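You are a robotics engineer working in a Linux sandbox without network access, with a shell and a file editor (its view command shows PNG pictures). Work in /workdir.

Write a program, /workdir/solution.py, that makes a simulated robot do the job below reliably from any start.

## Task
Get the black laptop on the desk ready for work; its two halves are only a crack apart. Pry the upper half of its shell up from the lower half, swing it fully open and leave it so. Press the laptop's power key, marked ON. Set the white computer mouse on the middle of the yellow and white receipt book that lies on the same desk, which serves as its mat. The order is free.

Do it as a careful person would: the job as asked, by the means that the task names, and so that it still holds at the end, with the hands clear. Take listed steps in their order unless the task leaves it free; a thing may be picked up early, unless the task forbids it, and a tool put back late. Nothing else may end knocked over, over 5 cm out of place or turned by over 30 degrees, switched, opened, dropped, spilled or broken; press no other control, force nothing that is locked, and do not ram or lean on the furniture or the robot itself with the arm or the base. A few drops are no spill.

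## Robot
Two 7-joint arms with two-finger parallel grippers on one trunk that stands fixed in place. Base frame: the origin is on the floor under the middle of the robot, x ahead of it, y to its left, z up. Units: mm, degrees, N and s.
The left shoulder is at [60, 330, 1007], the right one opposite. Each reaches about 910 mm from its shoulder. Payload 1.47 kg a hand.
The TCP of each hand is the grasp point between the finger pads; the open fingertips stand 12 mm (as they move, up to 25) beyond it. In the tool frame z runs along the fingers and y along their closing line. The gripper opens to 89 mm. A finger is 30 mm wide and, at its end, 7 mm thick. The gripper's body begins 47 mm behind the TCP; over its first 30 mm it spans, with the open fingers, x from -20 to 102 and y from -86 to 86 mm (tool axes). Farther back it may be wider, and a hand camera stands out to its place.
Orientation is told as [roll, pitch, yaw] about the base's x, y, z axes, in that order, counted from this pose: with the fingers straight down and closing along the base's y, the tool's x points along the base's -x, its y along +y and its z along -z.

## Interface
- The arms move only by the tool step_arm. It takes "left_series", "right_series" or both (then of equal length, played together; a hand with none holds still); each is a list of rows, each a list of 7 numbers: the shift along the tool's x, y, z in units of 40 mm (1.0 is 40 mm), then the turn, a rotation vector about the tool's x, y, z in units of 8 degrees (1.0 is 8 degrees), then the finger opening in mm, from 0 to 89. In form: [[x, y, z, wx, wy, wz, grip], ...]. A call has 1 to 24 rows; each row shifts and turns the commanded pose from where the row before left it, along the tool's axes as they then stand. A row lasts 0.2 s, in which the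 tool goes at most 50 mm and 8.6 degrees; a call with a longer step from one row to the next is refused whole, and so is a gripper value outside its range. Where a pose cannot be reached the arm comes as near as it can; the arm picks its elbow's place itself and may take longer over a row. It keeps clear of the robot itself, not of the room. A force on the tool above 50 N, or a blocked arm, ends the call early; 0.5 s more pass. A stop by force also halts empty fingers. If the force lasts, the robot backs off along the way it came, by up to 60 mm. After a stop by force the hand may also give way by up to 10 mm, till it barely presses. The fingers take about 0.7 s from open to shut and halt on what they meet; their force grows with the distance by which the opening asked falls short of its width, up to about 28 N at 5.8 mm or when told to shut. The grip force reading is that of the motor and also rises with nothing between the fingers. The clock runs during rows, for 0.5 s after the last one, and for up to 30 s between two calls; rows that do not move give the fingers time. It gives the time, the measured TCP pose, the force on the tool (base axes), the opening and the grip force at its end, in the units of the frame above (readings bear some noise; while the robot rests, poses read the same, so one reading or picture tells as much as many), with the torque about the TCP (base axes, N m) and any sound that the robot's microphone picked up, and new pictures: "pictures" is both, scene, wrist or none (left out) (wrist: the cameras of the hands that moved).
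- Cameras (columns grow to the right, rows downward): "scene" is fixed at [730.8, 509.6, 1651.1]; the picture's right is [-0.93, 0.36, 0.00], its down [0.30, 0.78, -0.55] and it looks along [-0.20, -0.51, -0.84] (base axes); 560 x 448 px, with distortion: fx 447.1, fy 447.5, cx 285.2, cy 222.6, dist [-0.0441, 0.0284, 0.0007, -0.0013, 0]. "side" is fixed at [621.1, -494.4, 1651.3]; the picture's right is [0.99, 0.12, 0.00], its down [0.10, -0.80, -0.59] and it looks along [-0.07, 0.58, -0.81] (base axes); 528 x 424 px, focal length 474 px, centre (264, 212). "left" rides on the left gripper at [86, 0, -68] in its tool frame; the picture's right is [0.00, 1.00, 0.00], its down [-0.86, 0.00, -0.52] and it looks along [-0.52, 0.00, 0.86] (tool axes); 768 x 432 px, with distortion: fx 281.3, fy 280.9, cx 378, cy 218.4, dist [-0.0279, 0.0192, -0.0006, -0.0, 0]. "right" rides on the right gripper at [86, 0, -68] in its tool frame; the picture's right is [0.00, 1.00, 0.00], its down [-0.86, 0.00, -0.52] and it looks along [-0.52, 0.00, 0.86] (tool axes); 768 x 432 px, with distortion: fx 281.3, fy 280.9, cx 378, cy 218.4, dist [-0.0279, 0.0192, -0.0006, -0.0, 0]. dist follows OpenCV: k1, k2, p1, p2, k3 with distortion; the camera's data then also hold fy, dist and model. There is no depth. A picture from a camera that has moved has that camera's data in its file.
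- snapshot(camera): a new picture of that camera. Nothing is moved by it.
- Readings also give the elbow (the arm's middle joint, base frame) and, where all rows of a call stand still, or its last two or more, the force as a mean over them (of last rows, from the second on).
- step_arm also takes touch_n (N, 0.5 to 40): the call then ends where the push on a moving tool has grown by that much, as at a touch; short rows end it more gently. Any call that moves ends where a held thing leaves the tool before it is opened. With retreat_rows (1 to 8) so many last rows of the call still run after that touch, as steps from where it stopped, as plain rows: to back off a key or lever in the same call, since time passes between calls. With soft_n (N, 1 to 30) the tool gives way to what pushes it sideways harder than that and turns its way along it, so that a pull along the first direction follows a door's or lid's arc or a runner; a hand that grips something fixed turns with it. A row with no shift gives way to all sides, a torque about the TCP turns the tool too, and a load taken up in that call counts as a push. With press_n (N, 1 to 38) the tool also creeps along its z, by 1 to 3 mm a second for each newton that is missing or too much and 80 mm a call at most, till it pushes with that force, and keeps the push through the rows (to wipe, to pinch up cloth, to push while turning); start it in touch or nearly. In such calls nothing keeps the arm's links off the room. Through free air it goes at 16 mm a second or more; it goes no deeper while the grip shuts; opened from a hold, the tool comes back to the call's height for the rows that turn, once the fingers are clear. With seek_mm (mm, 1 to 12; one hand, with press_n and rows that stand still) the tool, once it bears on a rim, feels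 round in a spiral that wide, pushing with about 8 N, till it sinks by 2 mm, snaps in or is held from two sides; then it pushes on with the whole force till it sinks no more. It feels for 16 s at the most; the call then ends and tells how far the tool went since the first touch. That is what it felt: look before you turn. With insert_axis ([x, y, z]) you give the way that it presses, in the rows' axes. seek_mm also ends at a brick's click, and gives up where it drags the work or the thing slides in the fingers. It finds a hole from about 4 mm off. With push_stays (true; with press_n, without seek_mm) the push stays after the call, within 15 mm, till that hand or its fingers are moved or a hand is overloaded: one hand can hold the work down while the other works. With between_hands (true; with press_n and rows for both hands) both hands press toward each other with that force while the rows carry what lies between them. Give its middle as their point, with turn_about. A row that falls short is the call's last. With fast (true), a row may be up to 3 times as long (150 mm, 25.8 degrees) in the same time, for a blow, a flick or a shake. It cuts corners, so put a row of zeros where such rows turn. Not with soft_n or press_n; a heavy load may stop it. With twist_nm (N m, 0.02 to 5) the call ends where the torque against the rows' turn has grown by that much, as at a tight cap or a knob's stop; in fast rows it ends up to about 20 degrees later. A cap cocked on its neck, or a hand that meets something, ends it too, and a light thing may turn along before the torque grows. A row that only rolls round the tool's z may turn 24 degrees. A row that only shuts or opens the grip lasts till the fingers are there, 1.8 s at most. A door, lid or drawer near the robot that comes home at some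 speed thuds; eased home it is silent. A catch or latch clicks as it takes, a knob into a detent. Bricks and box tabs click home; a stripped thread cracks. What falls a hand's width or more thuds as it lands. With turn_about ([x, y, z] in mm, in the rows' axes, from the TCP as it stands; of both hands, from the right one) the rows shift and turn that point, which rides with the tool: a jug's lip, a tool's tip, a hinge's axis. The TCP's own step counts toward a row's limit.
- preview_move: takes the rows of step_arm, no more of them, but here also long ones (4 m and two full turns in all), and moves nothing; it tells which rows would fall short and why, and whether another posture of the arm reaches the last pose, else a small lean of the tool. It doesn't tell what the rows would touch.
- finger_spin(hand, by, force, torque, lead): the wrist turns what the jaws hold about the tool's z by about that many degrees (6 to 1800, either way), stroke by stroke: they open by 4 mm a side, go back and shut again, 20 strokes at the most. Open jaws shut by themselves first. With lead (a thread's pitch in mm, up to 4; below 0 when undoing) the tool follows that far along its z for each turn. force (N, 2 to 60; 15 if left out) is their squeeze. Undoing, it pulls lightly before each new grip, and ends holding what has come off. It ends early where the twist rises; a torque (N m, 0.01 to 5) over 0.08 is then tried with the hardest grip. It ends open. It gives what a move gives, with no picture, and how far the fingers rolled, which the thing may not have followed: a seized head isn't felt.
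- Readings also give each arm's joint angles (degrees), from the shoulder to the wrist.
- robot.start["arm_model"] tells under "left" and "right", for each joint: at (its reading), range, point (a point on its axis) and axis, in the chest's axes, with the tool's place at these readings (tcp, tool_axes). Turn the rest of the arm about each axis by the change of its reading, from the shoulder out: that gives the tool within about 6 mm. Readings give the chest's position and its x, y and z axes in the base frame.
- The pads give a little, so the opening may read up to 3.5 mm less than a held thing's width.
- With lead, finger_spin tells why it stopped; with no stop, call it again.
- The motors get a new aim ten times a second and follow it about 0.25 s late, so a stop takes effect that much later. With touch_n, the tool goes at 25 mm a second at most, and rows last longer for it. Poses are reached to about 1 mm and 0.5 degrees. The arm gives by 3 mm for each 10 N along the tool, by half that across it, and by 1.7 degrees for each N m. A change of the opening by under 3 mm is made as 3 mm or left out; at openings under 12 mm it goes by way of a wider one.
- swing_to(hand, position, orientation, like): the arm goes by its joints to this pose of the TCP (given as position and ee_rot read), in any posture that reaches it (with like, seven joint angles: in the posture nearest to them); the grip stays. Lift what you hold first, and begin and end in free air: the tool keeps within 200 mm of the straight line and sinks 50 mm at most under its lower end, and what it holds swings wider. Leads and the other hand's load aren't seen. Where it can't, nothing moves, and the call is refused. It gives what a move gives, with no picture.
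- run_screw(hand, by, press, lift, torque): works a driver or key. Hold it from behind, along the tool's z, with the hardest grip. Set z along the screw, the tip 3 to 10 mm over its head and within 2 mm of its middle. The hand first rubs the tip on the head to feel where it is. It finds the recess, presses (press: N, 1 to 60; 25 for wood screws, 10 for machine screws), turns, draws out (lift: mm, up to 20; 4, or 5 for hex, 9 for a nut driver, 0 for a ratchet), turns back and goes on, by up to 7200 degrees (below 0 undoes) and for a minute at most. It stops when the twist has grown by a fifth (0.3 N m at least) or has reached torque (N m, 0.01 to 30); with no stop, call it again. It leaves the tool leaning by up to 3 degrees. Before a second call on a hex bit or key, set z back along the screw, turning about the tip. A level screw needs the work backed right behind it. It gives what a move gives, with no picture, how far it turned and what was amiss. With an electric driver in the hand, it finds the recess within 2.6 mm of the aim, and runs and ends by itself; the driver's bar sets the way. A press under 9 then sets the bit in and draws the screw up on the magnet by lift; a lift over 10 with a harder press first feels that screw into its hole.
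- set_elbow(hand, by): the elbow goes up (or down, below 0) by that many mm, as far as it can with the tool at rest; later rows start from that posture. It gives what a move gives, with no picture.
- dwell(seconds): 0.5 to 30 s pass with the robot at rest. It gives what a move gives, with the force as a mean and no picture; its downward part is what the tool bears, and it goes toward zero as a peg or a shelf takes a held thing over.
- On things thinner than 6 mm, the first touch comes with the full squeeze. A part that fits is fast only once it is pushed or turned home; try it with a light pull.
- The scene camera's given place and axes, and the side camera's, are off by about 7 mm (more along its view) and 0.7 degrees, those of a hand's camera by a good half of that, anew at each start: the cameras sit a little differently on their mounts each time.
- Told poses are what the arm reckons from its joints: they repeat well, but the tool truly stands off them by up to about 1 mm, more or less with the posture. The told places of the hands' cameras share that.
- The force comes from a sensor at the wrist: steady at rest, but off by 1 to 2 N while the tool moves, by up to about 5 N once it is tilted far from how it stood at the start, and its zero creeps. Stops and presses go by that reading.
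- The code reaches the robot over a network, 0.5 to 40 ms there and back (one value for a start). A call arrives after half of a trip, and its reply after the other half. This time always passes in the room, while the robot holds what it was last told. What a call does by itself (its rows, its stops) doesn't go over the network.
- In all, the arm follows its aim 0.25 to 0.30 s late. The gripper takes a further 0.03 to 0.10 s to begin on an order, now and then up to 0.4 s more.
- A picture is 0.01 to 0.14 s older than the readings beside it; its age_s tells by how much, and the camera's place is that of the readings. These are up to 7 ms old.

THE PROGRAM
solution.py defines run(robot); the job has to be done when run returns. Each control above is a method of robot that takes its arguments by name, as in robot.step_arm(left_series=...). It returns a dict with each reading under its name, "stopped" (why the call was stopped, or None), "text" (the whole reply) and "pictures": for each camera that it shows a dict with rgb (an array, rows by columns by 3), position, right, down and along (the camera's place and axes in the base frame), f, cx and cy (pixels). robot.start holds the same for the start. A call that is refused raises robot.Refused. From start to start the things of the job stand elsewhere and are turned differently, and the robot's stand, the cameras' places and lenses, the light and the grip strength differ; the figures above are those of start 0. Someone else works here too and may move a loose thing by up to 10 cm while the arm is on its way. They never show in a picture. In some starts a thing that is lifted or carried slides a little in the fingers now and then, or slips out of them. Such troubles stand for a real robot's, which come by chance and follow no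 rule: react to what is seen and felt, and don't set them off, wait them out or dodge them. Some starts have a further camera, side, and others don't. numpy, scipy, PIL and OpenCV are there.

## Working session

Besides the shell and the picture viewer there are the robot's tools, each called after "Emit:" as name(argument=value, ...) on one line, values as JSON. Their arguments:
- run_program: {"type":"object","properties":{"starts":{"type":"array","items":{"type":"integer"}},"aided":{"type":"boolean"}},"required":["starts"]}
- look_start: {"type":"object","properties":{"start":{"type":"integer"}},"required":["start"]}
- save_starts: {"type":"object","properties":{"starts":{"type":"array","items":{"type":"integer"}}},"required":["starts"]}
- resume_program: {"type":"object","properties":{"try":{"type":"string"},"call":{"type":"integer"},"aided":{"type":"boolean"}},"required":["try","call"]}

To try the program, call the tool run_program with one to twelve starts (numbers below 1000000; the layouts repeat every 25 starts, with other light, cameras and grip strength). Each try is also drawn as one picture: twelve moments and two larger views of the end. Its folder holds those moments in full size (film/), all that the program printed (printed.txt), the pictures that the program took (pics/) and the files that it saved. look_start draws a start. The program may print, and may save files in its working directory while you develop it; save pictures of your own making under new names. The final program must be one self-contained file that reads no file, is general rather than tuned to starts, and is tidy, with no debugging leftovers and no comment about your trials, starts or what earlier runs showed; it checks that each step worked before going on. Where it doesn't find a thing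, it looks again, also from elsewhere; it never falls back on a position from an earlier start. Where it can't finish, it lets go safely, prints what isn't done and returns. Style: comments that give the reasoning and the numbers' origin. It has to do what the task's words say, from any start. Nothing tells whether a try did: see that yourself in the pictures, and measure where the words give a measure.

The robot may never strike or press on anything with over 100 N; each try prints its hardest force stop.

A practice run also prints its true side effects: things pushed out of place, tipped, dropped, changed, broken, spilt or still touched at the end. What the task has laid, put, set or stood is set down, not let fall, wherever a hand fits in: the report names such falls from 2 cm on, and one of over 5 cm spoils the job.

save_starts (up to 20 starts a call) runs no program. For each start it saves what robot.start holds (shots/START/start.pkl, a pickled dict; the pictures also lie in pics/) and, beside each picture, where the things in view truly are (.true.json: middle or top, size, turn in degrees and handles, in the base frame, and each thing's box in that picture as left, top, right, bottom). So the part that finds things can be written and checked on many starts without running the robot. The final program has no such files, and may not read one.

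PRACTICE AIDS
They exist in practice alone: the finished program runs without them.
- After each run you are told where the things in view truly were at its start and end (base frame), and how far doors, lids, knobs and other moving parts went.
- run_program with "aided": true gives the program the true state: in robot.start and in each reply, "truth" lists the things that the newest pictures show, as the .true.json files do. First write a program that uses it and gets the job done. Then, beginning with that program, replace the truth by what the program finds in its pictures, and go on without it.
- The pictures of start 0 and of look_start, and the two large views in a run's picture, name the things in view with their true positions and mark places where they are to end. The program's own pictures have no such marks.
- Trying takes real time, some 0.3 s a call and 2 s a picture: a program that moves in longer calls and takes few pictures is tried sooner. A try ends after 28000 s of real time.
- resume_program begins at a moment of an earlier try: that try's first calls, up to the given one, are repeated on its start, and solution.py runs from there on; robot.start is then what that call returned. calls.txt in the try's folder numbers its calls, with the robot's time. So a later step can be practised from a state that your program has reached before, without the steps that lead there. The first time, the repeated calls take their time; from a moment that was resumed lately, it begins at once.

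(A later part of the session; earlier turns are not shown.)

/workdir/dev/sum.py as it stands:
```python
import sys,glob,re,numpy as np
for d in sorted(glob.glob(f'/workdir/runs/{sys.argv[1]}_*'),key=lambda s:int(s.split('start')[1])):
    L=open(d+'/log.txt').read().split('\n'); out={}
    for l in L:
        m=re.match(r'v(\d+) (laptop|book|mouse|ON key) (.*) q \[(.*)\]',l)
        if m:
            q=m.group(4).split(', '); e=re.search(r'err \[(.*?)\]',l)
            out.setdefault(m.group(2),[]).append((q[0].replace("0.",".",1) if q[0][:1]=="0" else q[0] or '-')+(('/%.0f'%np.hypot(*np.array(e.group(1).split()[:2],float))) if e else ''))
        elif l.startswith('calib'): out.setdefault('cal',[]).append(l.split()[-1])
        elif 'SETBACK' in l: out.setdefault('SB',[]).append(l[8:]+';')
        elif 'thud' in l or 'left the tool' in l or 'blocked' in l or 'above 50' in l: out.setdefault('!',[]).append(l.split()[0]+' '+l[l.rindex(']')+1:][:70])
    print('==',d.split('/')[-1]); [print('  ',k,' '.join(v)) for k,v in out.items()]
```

Emit:
run_program(starts=[12,16,17,18,19,20], aided=true)

```text
start 12: the program ran to its end; ended at 241 s after 165 calls; force stops 0; side effects: none; picture: runs/015_start12/film.png
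truly, at the start (base frame, mm): laptop lid middle [718.0, 36.0, 784.0], turned to 10.0 degrees (shut 0.0, open 95.0); wireless mouse middle [628.0, -214.0, 760.0], turned 3.0 degrees; receipt book middle [687.0, 272.0, 755.0], turned -103.0 degrees
truly, at the end (base frame, mm): laptop lid middle [830.0, 39.0, 866.0], turned to 95.0 degrees (shut 0.0, open 95.0); laptop power key middle [802.0, -82.0, 760.0], slid to -0.0 (shut 0.0, open 2.0); wireless mouse middle [685.0, 272.0, 770.0], turned 84.0 degrees; receipt book middle [687.0, 272.0, 755.0], turned -103.0 degrees; keyboard z key middle [563.0, -470.0, 764.0], slid to -0.0 (shut 0.0, open 2.0); keyboard a key middle [584.0, -462.0, 764.0], slid to -0.0 (shut 0.0, open 2.0); keyboard q key middle [606.0, -457.0, 764.0], slid to -0.0 (shut 0.0, open 2.0); keyboard x key middle [563.0, -490.0, 764.0], slid to -0.0 (shut 0.0, open 2.0); left mouse button middle [713.0, 282.0, 785.0], slid to -0.0 (shut 0.0, open 2.0); keyboard s key middle [584.0, -482.0, 764.0], slid to -0.0 (shut 0.0, open 2.0); keyboard one key middle [627.0, -450.0, 764.0], slid to -0.0 (shut 0.0, open 2.0); keyboard w key middle [606.0, -477.0, 764.0], slid to -0.0 (shut 0.0, open 2.0); keyboard two key middle [627.0, -470.0, 764.0], slid to -0.0 (shut 0.0, open 2.0); keyboard c key middle [563.0, -510.0, 764.0], slid to -0.0 (shut 0.0, open 2.0); keyboard d key middle [584.0, -502.0, 764.0], slid to -0.0 (shut 0.0, open 2.0); keyboard esc key middle [648.0, -458.0, 764.0], slid to -0.0 (shut 0.0, open 2.0)
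truly, parts that move: laptop lid turns from 0 (shut) to 95 (open) degrees: 10 at the start, 9.8 to 95 on the way, 95 at the end; left mouse button slides from 0 (shut) to 2 (open) mm: -0 at the start, -0 to -0 on the way, -0 at the end; keyboard one key slides from 0 (shut) to 2 (open) mm: -0 at the start, -0 to -0 on the way, -0 at the end; keyboard q key slides from 0 (shut) to 2 (open) mm: -0 at the start, -0 to -0 on the way, -0 at the end; keyboard a key slides from 0 (shut) to 2 (open) mm: -0 at the start, -0 to -0 on the way, -0 at the end; keyboard z key slides from 0 (shut) to 2 (open) mm: -0 at the start, -0 to -0 on the way, -0 at the end; computer power key slides from 0 (shut) to 2 (open) mm: -0 at the start, -0 to -0 on the way, -0 at the end; keyboard esc key slides from 0 (shut) to 2 (open) mm: -0 at the start, -0 to -0 on the way, -0 at the end
Looking again: the mouse slipped out of the fingers.
The laptop is open and on, and the mouse is on the book.

start 16: the program ran to its end; ended at 190 s after 130 calls; force stops 0; side effects: none; picture: runs/015_start16/film.png
truly, at the start (base frame, mm): laptop lid middle [718.0, -14.0, 784.0], turned to 10.0 degrees (shut 0.0, open 95.0); wireless mouse middle [693.0, -307.0, 760.0], turned -83.0 degrees; receipt book middle [678.0, 245.0, 755.0], turned -88.0 degrees
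truly, at the end (base frame, mm): laptop lid middle [832.0, -10.0, 866.0], turned to 95.0 degrees (shut 0.0, open 95.0); laptop power key middle [804.0, -131.0, 760.0], slid to -0.0 (shut 0.0, open 2.0); wireless mouse middle [675.0, 244.0, 770.0], turned -48.0 degrees; receipt book middle [678.0, 245.0, 755.0], turned -88.0 degrees; left mouse button middle [663.0, 217.0, 785.0], slid to -0.0 (shut 0.0, open 2.0); printer power key middle [761.0, 396.0, 864.0], slid to -0.0 (shut 0.0, open 2.0); keyboard z key middle [563.0, -520.0, 764.0], slid to -0.0 (shut 0.0, open 2.0); keyboard a key middle [584.0, -512.0, 764.0], slid to -0.0 (shut 0.0, open 2.0); keyboard q key middle [606.0, -507.0, 764.0], slid to -0.0 (shut 0.0, open 2.0); keyboard one key middle [627.0, -500.0, 764.0], slid to -0.0 (shut 0.0, open 2.0); printer copy key middle [787.0, 396.0, 864.0], slid to -0.0 (shut 0.0, open 2.0); keyboard x key middle [563.0, -540.0, 764.0], slid to -0.0 (shut 0.0, open 2.0); keyboard s key middle [584.0, -532.0, 764.0], slid to -0.0 (shut 0.0, open 2.0); keyboard w key middle [606.0, -527.0, 764.0], slid to -0.0 (shut 0.0, open 2.0); keyboard two key middle [627.0, -520.0, 764.0], slid to -0.0 (shut 0.0, open 2.0); keyboard esc key middle [648.0, -508.0, 764.0], slid to -0.0 (shut 0.0, open 2.0)
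truly, parts that move: laptop lid turns from 0 (shut) to 95 (open) degrees: 10 at the start, 9.8 to 95 on the way, 95 at the end; left mouse button slides from 0 (shut) to 2 (open) mm: -0 at the start, -0 to -0 on the way, -0 at the end; computer power key slides from 0 (shut) to 2 (open) mm: -0 at the start, -0 to -0 on the way, -0 at the end; computer screen turns from -6 (shut) to 8 (open) degrees: -0 at the start, -0 to -0 on the way, -0 at the end; printer power key slides from 0 (shut) to 2 (open) mm: -0 at the start, -0 to -0 on the way, -0 at the end; printer copy key slides from 0 (shut) to 2 (open) mm: -0 at the start, -0 to -0 on the way, -0 at the end; printer test page key slides from 0 (shut) to 2 (open) mm: -0 at the start, -0 to -0 on the way, -0 at the end; speaker power key slides from 0 (shut) to 2 (open) mm: -0 at the start, -0 to -0 on the way, -0 at the end
Looking again: the mouse is not seen.
The laptop is open and on, and the mouse is on the book.

start 17: the program ran to its end; ended at 212 s after 144 calls; force stops 0; side effects: none; picture: runs/015_start17/film.png
truly, at the start (base frame, mm): laptop lid middle [718.0, -14.0, 784.0], turned to 10.0 degrees (shut 0.0, open 95.0); wireless mouse middle [617.0, -351.0, 760.0], turned -17.0 degrees; receipt book middle [677.0, 216.0, 755.0], turned -93.0 degrees
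truly, at the end (base frame, mm): laptop lid middle [837.0, -4.0, 866.0], turned to 95.0 degrees (shut 0.0, open 95.0); laptop power key middle [813.0, -126.0, 760.0], slid to -0.0 (shut 0.0, open 2.0); wireless mouse middle [676.0, 217.0, 770.0], turned 78.0 degrees; receipt book middle [677.0, 216.0, 755.0], turned -93.0 degrees; left mouse button middle [704.0, 223.0, 784.0], slid to -0.0 (shut 0.0, open 2.0); laptop z key middle [728.0, 77.0, 760.0], slid to -0.0 (shut 0.0, open 2.0); laptop space key middle [694.0, -13.0, 760.0], slid to -0.0 (shut 0.0, open 2.0); laptop x key middle [729.0, 57.0, 760.0], slid to -0.0 (shut 0.0, open 2.0); laptop a key middle [748.0, 85.0, 760.0], slid to -0.0 (shut 0.0, open 2.0); printer power key middle [761.0, 396.0, 864.0], slid to -0.0 (shut 0.0, open 2.0); laptop m key middle [735.0, -45.0, 760.0], slid to -0.0 (shut 0.0, open 2.0); laptop c key middle [730.0, 36.0, 760.0], slid to -0.0 (shut 0.0, open 2.0); laptop s key middle [749.0, 64.0, 760.0], slid to -0.0 (shut 0.0, open 2.0); laptop l key middle [758.0, -79.0, 760.0], slid to -0.0 (shut 0.0, open 2.0); laptop q key middle [768.0, 92.0, 760.0], slid to -0.0 (shut 0.0, open 2.0); laptop n key middle [734.0, -25.0, 760.0], slid to -0.0 (shut 0.0, open 2.0)
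truly, parts that move: laptop lid turns from 0 (shut) to 95 (open) degrees: 10 at the start, 9.8 to 95 on the way, 95 at the end; left mouse button slides from 0 (shut) to 2 (open) mm: -0 at the start, -0 to -0 on the way, -0 at the end; computer power key slides from 0 (shut) to 2 (open) mm: -0 at the start, -0 to -0 on the way, -0 at the end; computer screen turns from -6 (shut) to 8 (open) degrees: -0 at the start, -0 to -0 on the way, -0 at the end; printer power key slides from 0 (shut) to 2 (open) mm: -0 at the start, -0 to -0 on the way, -0 at the end; printer copy key slides from 0 (shut) to 2 (open) mm: -0 at the start, -0 to -0 on the way, -0 at the end; printer test page key slides from 0 (shut) to 2 (open) mm: -0 at the start, -0 to -0 on the way, -0 at the end; printer head cleaning key slides from 0 (shut) to 2 (open) mm: -0 at the start, -0 to -0 on the way, -0 at the end
The laptop is open and on, and the mouse is on the book.

start 18: the program ran to its end; ended at 192 s after 129 calls; force stops 0; side effects: none; picture: runs/015_start18/film.png
truly, at the start (base frame, mm): laptop lid middle [718.0, -14.0, 784.0], turned to 10.0 degrees (shut 0.0, open 95.0); wireless mouse middle [672.0, -309.0, 760.0], turned 36.0 degrees; receipt book middle [703.0, 217.0, 755.0], turned -88.0 degrees
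truly, at the end (base frame, mm): laptop lid middle [828.0, -11.0, 866.0], turned to 95.0 degrees (shut 0.0, open 95.0); laptop power key middle [800.0, -132.0, 760.0], slid to -0.0 (shut 0.0, open 2.0); wireless mouse middle [700.0, 219.0, 770.0], turned 79.0 degrees; receipt book middle [703.0, 217.0, 755.0], turned -88.0 degrees; printer power key middle [761.0, 396.0, 864.0], slid to -0.0 (shut 0.0, open 2.0); left mouse button middle [729.0, 226.0, 784.0], slid to -0.0 (shut 0.0, open 2.0); keyboard z key middle [563.0, -520.0, 764.0], slid to -0.0 (shut 0.0, open 2.0); keyboard a key middle [584.0, -512.0, 764.0], slid to -0.0 (shut 0.0, open 2.0); keyboard q key middle [606.0, -507.0, 764.0], slid to -0.0 (shut 0.0, open 2.0); keyboard one key middle [627.0, -500.0, 764.0], slid to -0.0 (shut 0.0, open 2.0); printer copy key middle [787.0, 396.0, 864.0], slid to -0.0 (shut 0.0, open 2.0); keyboard x key middle [563.0, -540.0, 764.0], slid to -0.0 (shut 0.0, open 2.0); keyboard s key middle [584.0, -532.0, 764.0], slid to -0.0 (shut 0.0, open 2.0); keyboard w key middle [606.0, -527.0, 764.0], slid to -0.0 (shut 0.0, open 2.0); keyboard two key middle [627.0, -520.0, 764.0], slid to -0.0 (shut 0.0, open 2.0); keyboard esc key middle [648.0, -508.0, 764.0], slid to -0.0 (shut 0.0, open 2.0)
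truly, parts that move: laptop lid turns from 0 (shut) to 95 (open) degrees: 10 at the start, 9.8 to 95 on the way, 95 at the end; left mouse button slides from 0 (shut) to 2 (open) mm: -0 at the start, -0 to -0 on the way, -0 at the end; computer power key slides from 0 (shut) to 2 (open) mm: -0 at the start, -0 to -0 on the way, -0 at the end; computer screen turns from -6 (shut) to 8 (open) degrees: -0 at the start, -0 to -0 on the way, -0 at the end; printer power key slides from 0 (shut) to 2 (open) mm: -0 at the start, -0 to -0 on the way, -0 at the end; printer copy key slides from 0 (shut) to 2 (open) mm: -0 at the start, -0 to -0 on the way, -0 at the end; printer test page key slides from 0 (shut) to 2 (open) mm: -0 at the start, -0 to -0 on the way, -0 at the end; speaker power key slides from 0 (shut) to 2 (open) mm: -0 at the start, -0 to -0 on the way, -0 at the end
Looking again: the mouse is not seen.
The laptop is open and on, and the mouse is on the book.

start 19: the program ran to its end; ended at 231 s after 161 calls; force stops 0; side effects: none; picture: runs/015_start19/film.png
truly, at the start (base frame, mm): laptop lid middle [668.0, -14.0, 784.0], turned to 10.0 degrees (shut 0.0, open 95.0); wireless mouse middle [575.0, -296.0, 760.0], turned -176.0 degrees; receipt book middle [660.0, 235.0, 755.0], turned 0.0 degrees
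truly, at the end (base frame, mm): laptop lid middle [786.0, -5.0, 866.0], turned to 95.0 degrees (shut 0.0, open 95.0); laptop power key middle [762.0, -127.0, 760.0], slid to -0.0 (shut 0.0, open 2.0); wireless mouse middle [660.0, 236.0, 770.0], turned -100.0 degrees; receipt book middle [660.0, 235.0, 755.0], turned 0.0 degrees; left mouse button middle [632.0, 228.0, 784.0], slid to -0.0 (shut 0.0, open 2.0); printer power key middle [711.0, 396.0, 864.0], slid to -0.0 (shut 0.0, open 2.0); printer copy key middle [737.0, 396.0, 864.0], slid to -0.0 (shut 0.0, open 2.0); keyboard a key middle [534.0, -512.0, 764.0], slid to -0.0 (shut 0.0, open 2.0); keyboard q key middle [556.0, -507.0, 764.0], slid to -0.0 (shut 0.0, open 2.0); keyboard z key middle [513.0, -520.0, 764.0], slid to -0.0 (shut 0.0, open 2.0); printer test page key middle [763.0, 396.0, 864.0], slid to -0.0 (shut 0.0, open 2.0); keyboard one key middle [577.0, -500.0, 764.0], slid to -0.0 (shut 0.0, open 2.0); keyboard s key middle [534.0, -532.0, 764.0], slid to -0.0 (shut 0.0, open 2.0); keyboard w key middle [556.0, -527.0, 764.0], slid to -0.0 (shut 0.0, open 2.0); keyboard esc key middle [598.0, -508.0, 764.0], slid to -0.0 (shut 0.0, open 2.0); keyboard two key middle [577.0, -520.0, 764.0], slid to -0.0 (shut 0.0, open 2.0)
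truly, parts that move: laptop lid turns from 0 (shut) to 95 (open) degrees: 10 at the start, 9.8 to 95 on the way, 95 at the end; left mouse button slides from 0 (shut) to 2 (open) mm: -0 at the start, -0 to -0 on the way, -0 at the end; computer power key slides from 0 (shut) to 2 (open) mm: -0 at the start, -0 to -0 on the way, -0 at the end; computer screen turns from -6 (shut) to 8 (open) degrees: -0 at the start, -0 to -0 on the way, -0 at the end; printer power key slides from 0 (shut) to 2 (open) mm: -0 at the start, -0 to -0 on the way, -0 at the end; printer copy key slides from 0 (shut) to 2 (open) mm: -0 at the start, -0 to -0 on the way, -0 at the end; printer test page key slides from 0 (shut) to 2 (open) mm: -0 at the start, -0 to -0 on the way, -0 at the end; printer head cleaning key slides from 0 (shut) to 2 (open) mm: -0 at the start, -0 to -0 on the way, -0 at the end
Looking again: the mouse is not seen.
The laptop is open and on, and the mouse is on the book.

start 20: the program ran to its end; ended at 213 s after 141 calls; force stops 0; side effects: none; picture: runs/015_start20/film.png
truly, at the start (base frame, mm): laptop lid middle [668.0, 36.0, 784.0], turned to 10.0 degrees (shut 0.0, open 95.0); wireless mouse middle [601.0, -254.0, 760.0], turned 140.0 degrees; receipt book middle [631.0, 286.0, 755.0], turned 76.0 degrees
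truly, at the end (base frame, mm): laptop lid middle [784.0, 43.0, 866.0], turned to 95.0 degrees (shut 0.0, open 95.0); laptop power key middle [759.0, -79.0, 760.0], slid to -0.0 (shut 0.0, open 2.0); wireless mouse middle [629.0, 286.0, 770.0], turned -95.0 degrees; receipt book middle [631.0, 286.0, 755.0], turned 76.0 degrees; left mouse button middle [602.0, 276.0, 785.0], slid to -0.0 (shut 0.0, open 2.0); laptop z key middle [676.0, 126.0, 760.0], slid to -0.0 (shut 0.0, open 2.0); laptop x key middle [677.0, 105.0, 760.0], slid to -0.0 (shut 0.0, open 2.0); laptop a key middle [697.0, 133.0, 760.0], slid to -0.0 (shut 0.0, open 2.0); laptop c key middle [678.0, 85.0, 760.0], slid to -0.0 (shut 0.0, open 2.0); laptop space key middle [642.0, 36.0, 760.0], slid to -0.0 (shut 0.0, open 2.0); laptop s key middle [698.0, 112.0, 760.0], slid to -0.0 (shut 0.0, open 2.0); laptop v key middle [679.0, 64.0, 760.0], slid to -0.0 (shut 0.0, open 2.0); laptop d key middle [699.0, 92.0, 760.0], slid to -0.0 (shut 0.0, open 2.0); laptop q key middle [717.0, 140.0, 760.0], slid to -0.0 (shut 0.0, open 2.0); laptop w key middle [718.0, 119.0, 760.0], slid to -0.0 (shut 0.0, open 2.0); laptop b key middle [680.0, 44.0, 760.0], slid to -0.0 (shut 0.0, open 2.0)
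truly, parts that move: laptop lid turns from 0 (shut) to 95 (open) degrees: 10 at the start, 9.8 to 95 on the way, 95 at the end; left mouse button slides from 0 (shut) to 2 (open) mm: -0 at the start, -0 to -0 on the way, -0 at the end; computer power key slides from 0 (shut) to 2 (open) mm: -0 at the start, -0 to -0 on the way, -0 at the end; keyboard one key slides from 0 (shut) to 2 (open) mm: -0 at the start, -0 to -0 on the way, -0 at the end; computer screen turns from -6 (shut) to 8 (open) degrees: -0 at the start, -0 to -0 on the way, -0 at the end; keyboard q key slides from 0 (shut) to 2 (open) mm: -0 at the start, -0 to -0 on the way, -0 at the end; keyboard esc key slides from 0 (shut) to 2 (open) mm: -0 at the start, -0 to -0 on the way, -0 at the end; keyboard a key slides from 0 (shut) to 2 (open) mm: -0 at the start, -0 to -0 on the way, -0 at the end
The laptop is open and on, and the mouse is on the book.
```

```bash
cd /workdir; python dev/sum.py 015; grep -B6 -A6 "left the tool" runs/015_start12/log.txt | cut -c1-170; grep -A22 "left the tool" runs/015_start12/log.txt | grep mouse
```

```text
== 015_start12
   cal 0.98 0.79
   laptop .9/2 .85/3 .7/1 .69/1 .68/1 .7/1 .7/1
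   ON key .95/1 .92/1
   book .99/2 .98/2 1.0/2 .81/1 .99/2
   mouse .92/1 .95/1 .91/0 .94/1 .85/1 .82/1 .88/1 .89/0 .8/1 1.03/1
   ! 167.7  stopped in row 6 (left hand): the held thing left the tool; the comma
   SB the mouse slipped out of the fingers;
== 015_start16
   cal 0.93 0.96
   laptop .96/0 .77/6 .71/1 .72/1 .69/2 .7/1
   ON key .93/5 .94/0
   book .99/4 .99/4 .91/1 .99/4
   mouse .91/3 .98/2 - 1.0/4 .97/1 .85/0 .87/3
   SB the mouse is not seen;
== 015_start17
   cal 0.97 0.97
   laptop .96/1 .86/2 .7/1 .7/0 .7/1 .69/1
   ON key .94/4 .91/1
   book .99/2 .98/2 .71/1 .98/2
   mouse .89/1 .94/1 .94/1 .95/3 .79/1 .79/1 .99/2
== 015_start18
   cal 0.96 0.85
   laptop .96/2 .84/2 .7/1 .72/1 .69/1 .7/1
   ON key .93/3 .92/1
   book 1.0/3 .99/3 .98/1 .98/3
   mouse .94/3 .97/0 - .93/3 .95/1 .8/1 .92/2
   SB the mouse is not seen;
== 015_start19
   cal 0.95 0.97
   laptop .83/1 .9/2 .66/1 .57/1 .61/1 .67/1 .64/1
   ON key .96/1 .95/1
   book .99/2 .99/2 1.0/2 .94/1 .92/2
   mouse 1.0/1 .92/0 .91/0 1.0/1 .85/2 - 1.0/0 .98/1 .82/1 1.08/3
   SB the mouse is not seen;
== 015_start20
   cal 0.99 0.96
   laptop .93/1 .8/3 .66/2 .67/2 .67/2 .67/2
   ON key .95/4 .92/1
   book .99/3 .99/3 .89/2 .97/3
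   mouse 1.0/3 .98/2 .96/1 1.0/3 .79/3 .79/2 .9/3
       157.6 step_ l  [ 626.8 -170.5  819.6] F [ 0.5 -0.5  0.3] op 67.5 q [41 51  0 75 -2 29  2]  
v15 mouse [ 640.  -181.1  750.2  -40.4] err [ 1.  -1.1  0.2  0.6] q [0.82]
       160.3 step_ l {'touch_n': 4} [ 638.1 -178.8  805.4] F [ 0.2 -0.3  0.2] op 67.5 q [41 56  0 69 -2 30  2]  
       162.9 step_ l {'touch_n': 4} [ 637.5 -179.8  778.5] F [0.4 0.2 0.5] op 67.5 q [41 59  0 68 -2 28  2]  
       163.9 step_ l  [ 637.5 -179.7  778.4] F [0.3 0.2 0.5] op 55.5 q [41 59  0 68 -2 28  2]  
       165.9 step_ l  [ 637.5 -180.2  803.4] F [ 0.2  0.  -0.5] op 55.5 q [41 56  1 69 -2 30  2]  
       167.7 step_ l {'touch_n': 5} [ 640.1 -151.3  803. ] F [ 0.2 -0.3  0. ] op 47.7 q [39 52  1 76 -1 27  1] stopped in row 6 (left hand): the held thing left the tool;
       168.8 step_ l  [ 640.  -151.4  811.2] F [-0.1  0.1  0.1] op 47.7 q [39 51  1 76 -1 28  1]  
SETBACK the mouse slipped out of the fingers
       171.1 step_ l  [ 640.  -151.4  811.1] F [0.  0.  0.1] op 69.6 q [39 51  1 76 -1 28  1]  
       173.1 step_ l  [ 616.5 -132.8  874. ] F [ 0.3 -0.3  0. ] op 69.6 q [39 39  1 86 -2 30  1]  
       174.0 step_ l  [ 600.7 -132.8  910.1] F [0.3 0.1 0.2] op 69.6 q [40 34  1 88 -2 32  2]  
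       176.4 swing l  [ 469.5  290.  1020.3] F [ 0.1 -0.6  0.3] op 69.6 q [ 10 -39  -4 169   4  -2  -7]  
SETBACK the mouse slipped out of the fingers
v18 mouse [ 640.2 -166.1  750.2  -40.2] err [-0.8 -1.1  0.2 -0.2] q [0.88, 0.75, 0.7, 0.49, 0.45]
v19 mouse [ 641.3 -165.3  750.2  -39.5] err [ 0.3 -0.3  0.2  0.5] q [0.89]
v20 mouse [ 642.  -165.5  750.2  -39.1] err [ 1.  -0.5  0.2  0.9] q [0.8]
```

```bash
cd /workdir && ls && ls dev && wc -l dev/main.py && sed -n 1,330p dev/main.py
```

```text
dev
pics
runs
shots
solution.py
start0
a.txt
act.py
c_lap.jpg
c_mouse.jpg
col.py
common.py
crop.py
draw.py
e1.py
e2.py
e3.py
e4.py
e5.py
ev1.py
ev2.py
ev3.py
find.py
k2.py
kin.py
lib.py
log.py
m_left0.jpg
m_left1.jpg
m_left2.jpg
m_right0.jpg
m_right1.jpg
m_right2.jpg
m_scene0.jpg
m_scene1.jpg
m_scene2.jpg
m_side0.jpg
m_side1.jpg
m_side2.jpg
main.py
main_014.py
off.py
rect.py
see.py
show.py
stub.py
sum.py
summ.py
t_dim.py
t_f.py
t_f2.py
t_find.py
t_key.py
top.jpg
truth.py
v.jpg
vw.py
z1.py
898 dev/main.py
"""Open the laptop, press its ON key and set the mouse on the receipt book.

The job runs in rounds: both hand cameras survey the desk, the first thing that
is not yet as it should be is worked on, and the hands withdraw. Each survey is
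thus the check of the round before, and a slip or a thing that someone has
moved only costs one more round.

Units are mm, degrees and N. The pose of a thing is [x, y, z of its underside,
yaw]; the laptop's has the lid's angle as a fifth value. The pose of a hand is
(TCP position, matrix whose columns are the tool's axes).
"""
import copy
import itertools

import cv2
import numpy as np
from scipy.spatial.transform import Rotation

# Sizes of the things, measured in calibrated pictures of them.
# The laptop's frame: origin under the lower half's middle, x toward the hinge.
LAPTOP = (217.5, 306.0, 10.5)
LID = (207.0, 304.0, 4.5)
HINGE = np.array([99.5, 0.0, 14.0])
KEY_TOP = 12.0
PALM_REST = -82.0  # x of a strip where the mouse would stand safely, short of the space bar
BOOK = (160.0, 100.0, 10.0)  # its frame's x points toward the label's end
MOUSE = (50.0, 28.0, 18.0)  # semi-axes of its dome, which is widest at WAIST
WAIST = 9.0
DESK = 750.0  # the usual height of a desk: a first guess, then seen and felt

FINGER_HALF, TIP_THICK, OPEN = 14.7, 6.8, 89.0
SIDE = {"right": -1, "left": 1}
OTHER = {"right": "left", "left": "right"}
UP = np.array([0.0, 0.0, 1.0])
FINGERS_DOWN = np.diag([-1.0, 1.0, -1.0])


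class Setback(Exception):
    """A step did not work as expected; the job looks again and repeats it."""


# ------------------------------------------------------------------ geometry

def turn(axes, degrees):
    return Rotation.from_euler(axes, degrees, degrees=True).as_matrix()


def wrap(degrees, period=360.0):
    return (degrees + period / 2) % period - period / 2


def ramp(value, zero, one):
    return np.clip((value - zero) / (one - zero), 0.0, 1.0)


def placed(pose, points):
    """From a thing's frame to the base frame."""
    return np.asarray(points, float) @ turn("z", pose[3]).T + pose[:3]


def local(pose, points):
    """From the base frame to a thing's frame."""
    return (np.asarray(points, float) - pose[:3]) @ turn("z", pose[3])


def apart(a, b):
    return np.linalg.norm(a[..., :2] - b[:2], axis=-1)


def outside(points, size):
    """How far points lie outside a centred rectangle (negative inside)."""
    return np.max(abs(points[..., :2]) - np.array(size[:2]) / 2, axis=-1)


def grid(xs, ys, z):
    return np.stack([*np.meshgrid(xs, ys, indexing="ij"), np.full((len(xs), len(ys)), z)], axis=-1)


def box(xs, ys, zs, cuts=2):
    """Corner points; with more cuts, an edge that passes behind a camera is still partly usable."""
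    return np.array(list(itertools.product(np.linspace(*xs, cuts), np.linspace(*ys, cuts), zs)))


def tip_reach(opening):
    """How far the fingertips stand beyond the TCP: they swing on 55 mm links, 12 mm open and 24 mm shut."""
    return np.sqrt(55.0 ** 2 - (opening / 2 - 8.5) ** 2) - 30.5


# Shapes are lists of convex parts, each given by points.

def finger_parts(opening):
    tip, inner = tip_reach(opening), opening / 2
    finger = [box((-FINGER_HALF, FINGER_HALF), (inner, inner + TIP_THICK), (tip - 36, tip)),
              box((-10.5, 10.5), (inner + 3, inner + 11.3), (tip - 36, tip - 18))]
    return finger + [part * [1, -1, 1] for part in finger]


def link_parts(opening):
    tip, inner = tip_reach(opening), opening / 2
    link = np.vstack([box((-13, 15), (inner, inner + 15), (tip - 38,)),
                      box((-13, 15), (inner - 15, inner + 55), (tip - 68,))])
    return [link, link * [1, -1, 1]]


def laptop_parts(pose):
    base = box((-LAPTOP[0] / 2, LAPTOP[0] / 2), (-LAPTOP[1] / 2, LAPTOP[1] / 2), (2, LAPTOP[2]), 4)
    lid = box((-LID[0], 0), (-LID[1] / 2, LID[1] / 2), (0, LID[2]), 4) @ turn("y", pose[4]).T + HINGE
    return [placed(pose, base), placed(pose, lid)]


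def mouse_parts(pose):
    around, up = np.radians(np.mgrid[0:360:10, -30:90:20]).reshape(2, -1)
    dome = np.column_stack([np.cos(around) * np.cos(up), np.sin(around) * np.cos(up), np.sin(up)])
    return [placed(pose, dome * MOUSE + WAIST * UP)]


def book_parts(pose):
    """What is bright of the book: the pages' edges, and the cover but for 7 mm of black spine along one side."""
    def block(xs, y):
        return placed(pose, np.vstack([box(xs, (-50, y), BOOK[2:], 3), box(xs, (-50, y - 10), (2,), 3)]))

    return [block((-47, 80), 43), block((-80, -46), 50)]  # the cream band at the end covers the spine


# -------------------------------------------------------------------- seeing

WOOD = np.array([1.0, 0.62, 0.41], np.float32)  # the desk's red, green and blue in neutral light


def woodiness(r, g, b):
    return (ramp(g / r, 0.80, 0.72) * ramp(g / r, 0.45, 0.53)
            * ramp(b / g, 0.45, 0.55) * ramp(b / g, 0.92, 0.82) * ramp(r, 50, 80))


class View:
    """A picture with its camera, sorted into colour maps that run from 0 to 1."""

    def __init__(self, picture, origin, axes):
        self.origin, self.axes = origin, axes
        self.focal = np.array([picture["f"], picture.get("fy", picture["f"])])
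        self.centre = np.array([picture["cx"], picture["cy"]])
        self.dist = picture.get("dist", np.zeros(5))
        rgb = cv2.GaussianBlur(np.asarray(picture["rgb"], np.float32), (0, 0), 0.8) + 1
        # The desk's wood sets the scale of brightness and the colour balance. Its sheen varies
        # about as much as the cameras' cast does, so the balance is corrected only in part.
        wood = rgb[woodiness(*cv2.split(rgb)) > 0.8]
        usual = np.median(wood, axis=0) if len(wood) > 0.02 * rgb[..., 0].size else np.percentile(rgb, 75) * WOOD
        r, g, b = cv2.split(np.float32(rgb * (usual[0] * WOOD / usual) ** 0.6))
        # Ratios of the channels hold in sun and shade: white has all near 1, the book's yellow G/R 0.85 and B/G 0.22.
        # Grey has the ratios of white, so the less yellow a colour is, the brighter it must be to count as cover.
        cover = ramp(g / r, 0.66, 0.80) * ramp((g - 0.45 * b) / usual[0], 0.28, 0.52)
        self.maps = {"wood": woodiness(r, g, b), "cover": cover, "yellow": cover * ramp(b / g, 0.55, 0.38),
                     "white": ramp(b / r, 0.50, 0.92) * ramp(b / usual[0], 0.25, 0.60),
                     "dark": ramp(r / usual[0], 0.85, 0.25), "light": g / usual[0], "clear": np.ones_like(r)}

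    def without(self, parts):
        """The same view, with what these parts hide marked as unseen."""
        clear = self.maps["clear"].copy()
        for part in parts:
            hull = cv2.convexHull(self.project(part).astype(np.int32))
            cv2.fillConvexPoly(clear, hull, 0)
            cv2.polylines(clear, [hull], True, 0, 10)
        view = copy.copy(self)
        view.maps = dict(self.maps, clear=clear)
        return view

    def depth(self, points):
        return (points - self.origin) @ self.axes[2]

    def rays(self, points):
        seen = (points - self.origin) @ self.axes.T
        return seen[..., :2] / np.maximum(seen[..., 2:], 1.0)

    def project(self, points):
        x, y = np.moveaxis(np.clip(self.rays(points), -4, 4), -1, 0)
        k1, k2, p1, p2, k3 = self.dist
        r2 = x * x + y * y
        gain = 1 + r2 * (k1 + r2 * (k2 + r2 * k3))
        bent = np.stack([x * gain + 2 * p1 * x * y + p2 * (r2 + 2 * x * x),
                         y * gain + p1 * (r2 + 2 * y * y) + 2 * p2 * x * y], axis=-1)
        return bent * self.focal + self.centre

    def read(self, name, pixels):
        return cv2.remap(self.maps[name], pixels.astype(np.float32), None, cv2.INTER_LINEAR)


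def shown(views, name, points, unseen):
    """A colour map's values at a grid of points in the room; the nearest camera counts most."""
    total, weights = 1e-6 * unseen, 1e-6
    for view in views:
        pixels = view.project(points)
        nearness = (300 / np.linalg.norm(points - view.origin, axis=-1)) ** 4
        weight = view.read("clear", pixels) * (view.depth(points) > 0) * nearness
        total, weights = total + weight * view.read(name, pixels), weights + weight
    return (total / weights).astype(np.float32)


CELL = 4.0
AREA = grid(np.arange(440, 920, CELL), np.arange(-560, 480, CELL), 0.0)  # all that the arms can reach of a desk


def search(views, desk, rise, patches, yaws, count):
    """Rough poses, best first, from a map of the desk seen from above.

    A patch is (colour, weight, region in the thing's frame); a pose scores the
    weighted sum of each colour's share of its region.
    """
    maps = {name: shown(views, name, AREA + (desk + rise) * UP, 0.4) for name, _, _ in patches}
    kernel = grid(*[np.arange(-52, 53) * CELL] * 2, 0.0)
    scores = np.zeros((len(yaws), *AREA.shape[:2]))
    for score, yaw in zip(scores, yaws):
        for name, weight, region in patches:
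            mask = region(kernel @ turn("z", yaw)).astype(np.float32)
            score += weight * cv2.filter2D(maps[name], -1, mask / mask.sum(), borderType=cv2.BORDER_REPLICATE)
    poses = []
    for _ in range(count):
        k, i, j = np.unravel_index(np.argmax(scores), scores.shape)
        poses.append(np.array([*AREA[i, j, :2], desk, yaws[k]]))
        scores[(abs(wrap(yaws - yaws[k])) < 30)[:, None, None] & (apart(AREA, AREA[i, j]) < 14)] = -np.inf
    return poses


def outline(view, parts, spacing):
    """Marks along a shape's outline in a view, each as (corner, next corner, share of the way)."""
    hulls, first = [], 0
    for part in parts:
        ahead = np.flatnonzero(view.depth(part) > 15)
        if len(ahead) >= 3:
            flat = view.rays(part[ahead]).astype(np.float32)
            order = cv2.convexHull(flat, returnPoints=False)[:, 0]
            hulls.append((first + ahead[order], flat[order]))
        first += len(part)
    corners, marks = np.vstack(parts), [np.zeros((0, 3))]
    for ring, polygon in hulls:
        after = np.roll(ring, -1)
        lengths = np.linalg.norm(corners[after] - corners[ring], axis=1)
        ends = np.cumsum(lengths)
        along = np.arange(spacing / 2, ends[-1], spacing)
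        edge = np.searchsorted(ends, along)
        own = np.column_stack([ring[edge], after[edge], 1 - (ends[edge] - along) / lengths[edge]])
        free = [all(cv2.pointPolygonTest(other, ray, True) < -2e-3 for _, other in hulls if other is not polygon)
                for ray in view.rays(marked(parts, own)).tolist()]
        marks.append(own[np.array(free, bool)])
    return np.vstack(marks)


def marked(parts, marks, slide=0.0):
    corners = np.vstack(parts)
    a, b = corners[marks[:, 0].astype(int)], corners[marks[:, 1].astype(int)]
    return a + (marks[:, 2:] + slide) * (b - a)


def match_edges(view, parts, colour, spacing, radius):
    """Looks across the outline, up to radius mm, for the place where the colour ends."""
    marks = outline(view, parts, spacing)
    if len(marks):
        marks = marks[view.read("clear", view.project(marked(parts, marks))[None])[0] > 0.99]
    if not len(marks):
        return None
    pixels = view.project(marked(parts, marks))
    tangent = view.project(marked(parts, marks, 1e-3)) - pixels
    normal = tangent[:, ::-1] * [1, -1] / (np.linalg.norm(tangent, axis=1, keepdims=True) + 1e-12)
    pixel_mm = view.depth(marked(parts, marks)) / view.focal[0]
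    reach = np.maximum(radius / pixel_mm, 2.0)[:, None]
    offsets = np.arange(-np.ceil(reach.max()) - 2, np.ceil(reach.max()) + 2.1, 0.5)
    line = pixels[:, None] + offsets[:, None] * normal[:, None]
    profile, clear = view.read(colour, line), view.read("clear", line) > 0.99
    drop = (profile[:, :-6] - profile[:, 6:]) * (clear[:, :-6] & clear[:, 6:])  # over 3 pixels, a blurred edge's width
    offsets = offsets[3:-3]
    peaks = drop * ((drop >= np.roll(drop, 1, 1)) & (drop >= np.roll(drop, -1, 1)) & (abs(offsets) <= reach))
    best = np.argmax(peaks * (1 - 0.5 * (offsets / reach) ** 2), axis=1)
    found = peaks[np.arange(len(best)), best] > 0.15
    return view, marks, normal, pixels + offsets[best, None] * normal, found, pixel_mm


def fit(shape, guess, sigma, views, colour, spacing, radius):
    """Moves a shape until its outline lies on the colour's edges in all views.

    sigma tells how far each value may be expected to differ from the guess.
    Returns the values and the share of the visible outline that lies on an edge.
    """
    guess, sigma = np.array(guess, float), np.array(sigma, float)
    value = guess.copy()
    for reach in np.geomspace(radius, 1.5, 6):
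        matches = [m for m in (match_edges(v, shape(value), colour, spacing, reach) for v in views) if m]
        if not matches:
            return value, 0.0
        found, pixel_mm = (np.concatenate([m[k] for m in matches]) for k in (4, 5))

        def misses(values):
            parts = shape(values)
            return np.concatenate([((view.project(marked(parts, marks)) - edge) * normal).sum(axis=1)
                                   for view, marks, normal, edge, _, _ in matches])

        for _ in range(3):  # Gauss-Newton steps in which stray edges lose their weight
            miss = misses(value)
            slope = np.column_stack([misses(value + step) - miss for step in 0.05 * np.eye(len(value))]) / 0.05
            weight = found / (1 + (miss / np.maximum(reach / pixel_mm / 4, 0.7)) ** 2) ** 2
            value -= np.linalg.solve(slope.T @ (weight[:, None] * slope) + np.diag(sigma ** -2),
                                     slope.T @ (weight * miss) + (value - guess) / sigma ** 2)
    return value, np.mean(found & (abs(misses(value)) < np.maximum(1.5, 1.2 / pixel_mm)))


def colour_share(views, colour, pose, half_length, half_width, rise):
    """The share that has this colour, of what is seen of a patch."""
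    patch = grid(np.linspace(-half_length, half_length, 31), np.linspace(-half_width, half_width, 15), rise)
    values = shown(views, colour, placed(pose, patch), -1.0)
    return np.sum(values > 0.4) / max(np.sum(values > -0.5), values.size / 4)


def nearest(views, pose):
    """Small things are measured by the nearest camera alone: it sees them largest and most from above."""
    return [min(views, key=lambda view: apart(view.origin, pose))]


def best_of(fits, least, name):
    pose, quality = max(fits, key=lambda pair: pair[1], default=(None, 0.0))
    if quality < least:
        raise Setback(f"the {name} is not seen")
    return pose


def rough_laptops(views, desk):
    """A dark rectangle with wood in front and beside it, tried with the lid at several angles."""
    patches = [("dark", 1, lambda p: outside(p, LAPTOP) < 0),
               ("wood", -1, lambda p: outside(p, LAPTOP) < 0),
               ("wood", 1, lambda p: (abs(outside(p, LAPTOP) - 12) < 12) & (p[..., 0] < HINGE[0]))]
    pose = search(views, desk, 15, patches, np.arange(-45, 46, 5), 1)[0]
    return [np.append(pose, lid) for lid in (10, 35, 65, 92)]
```

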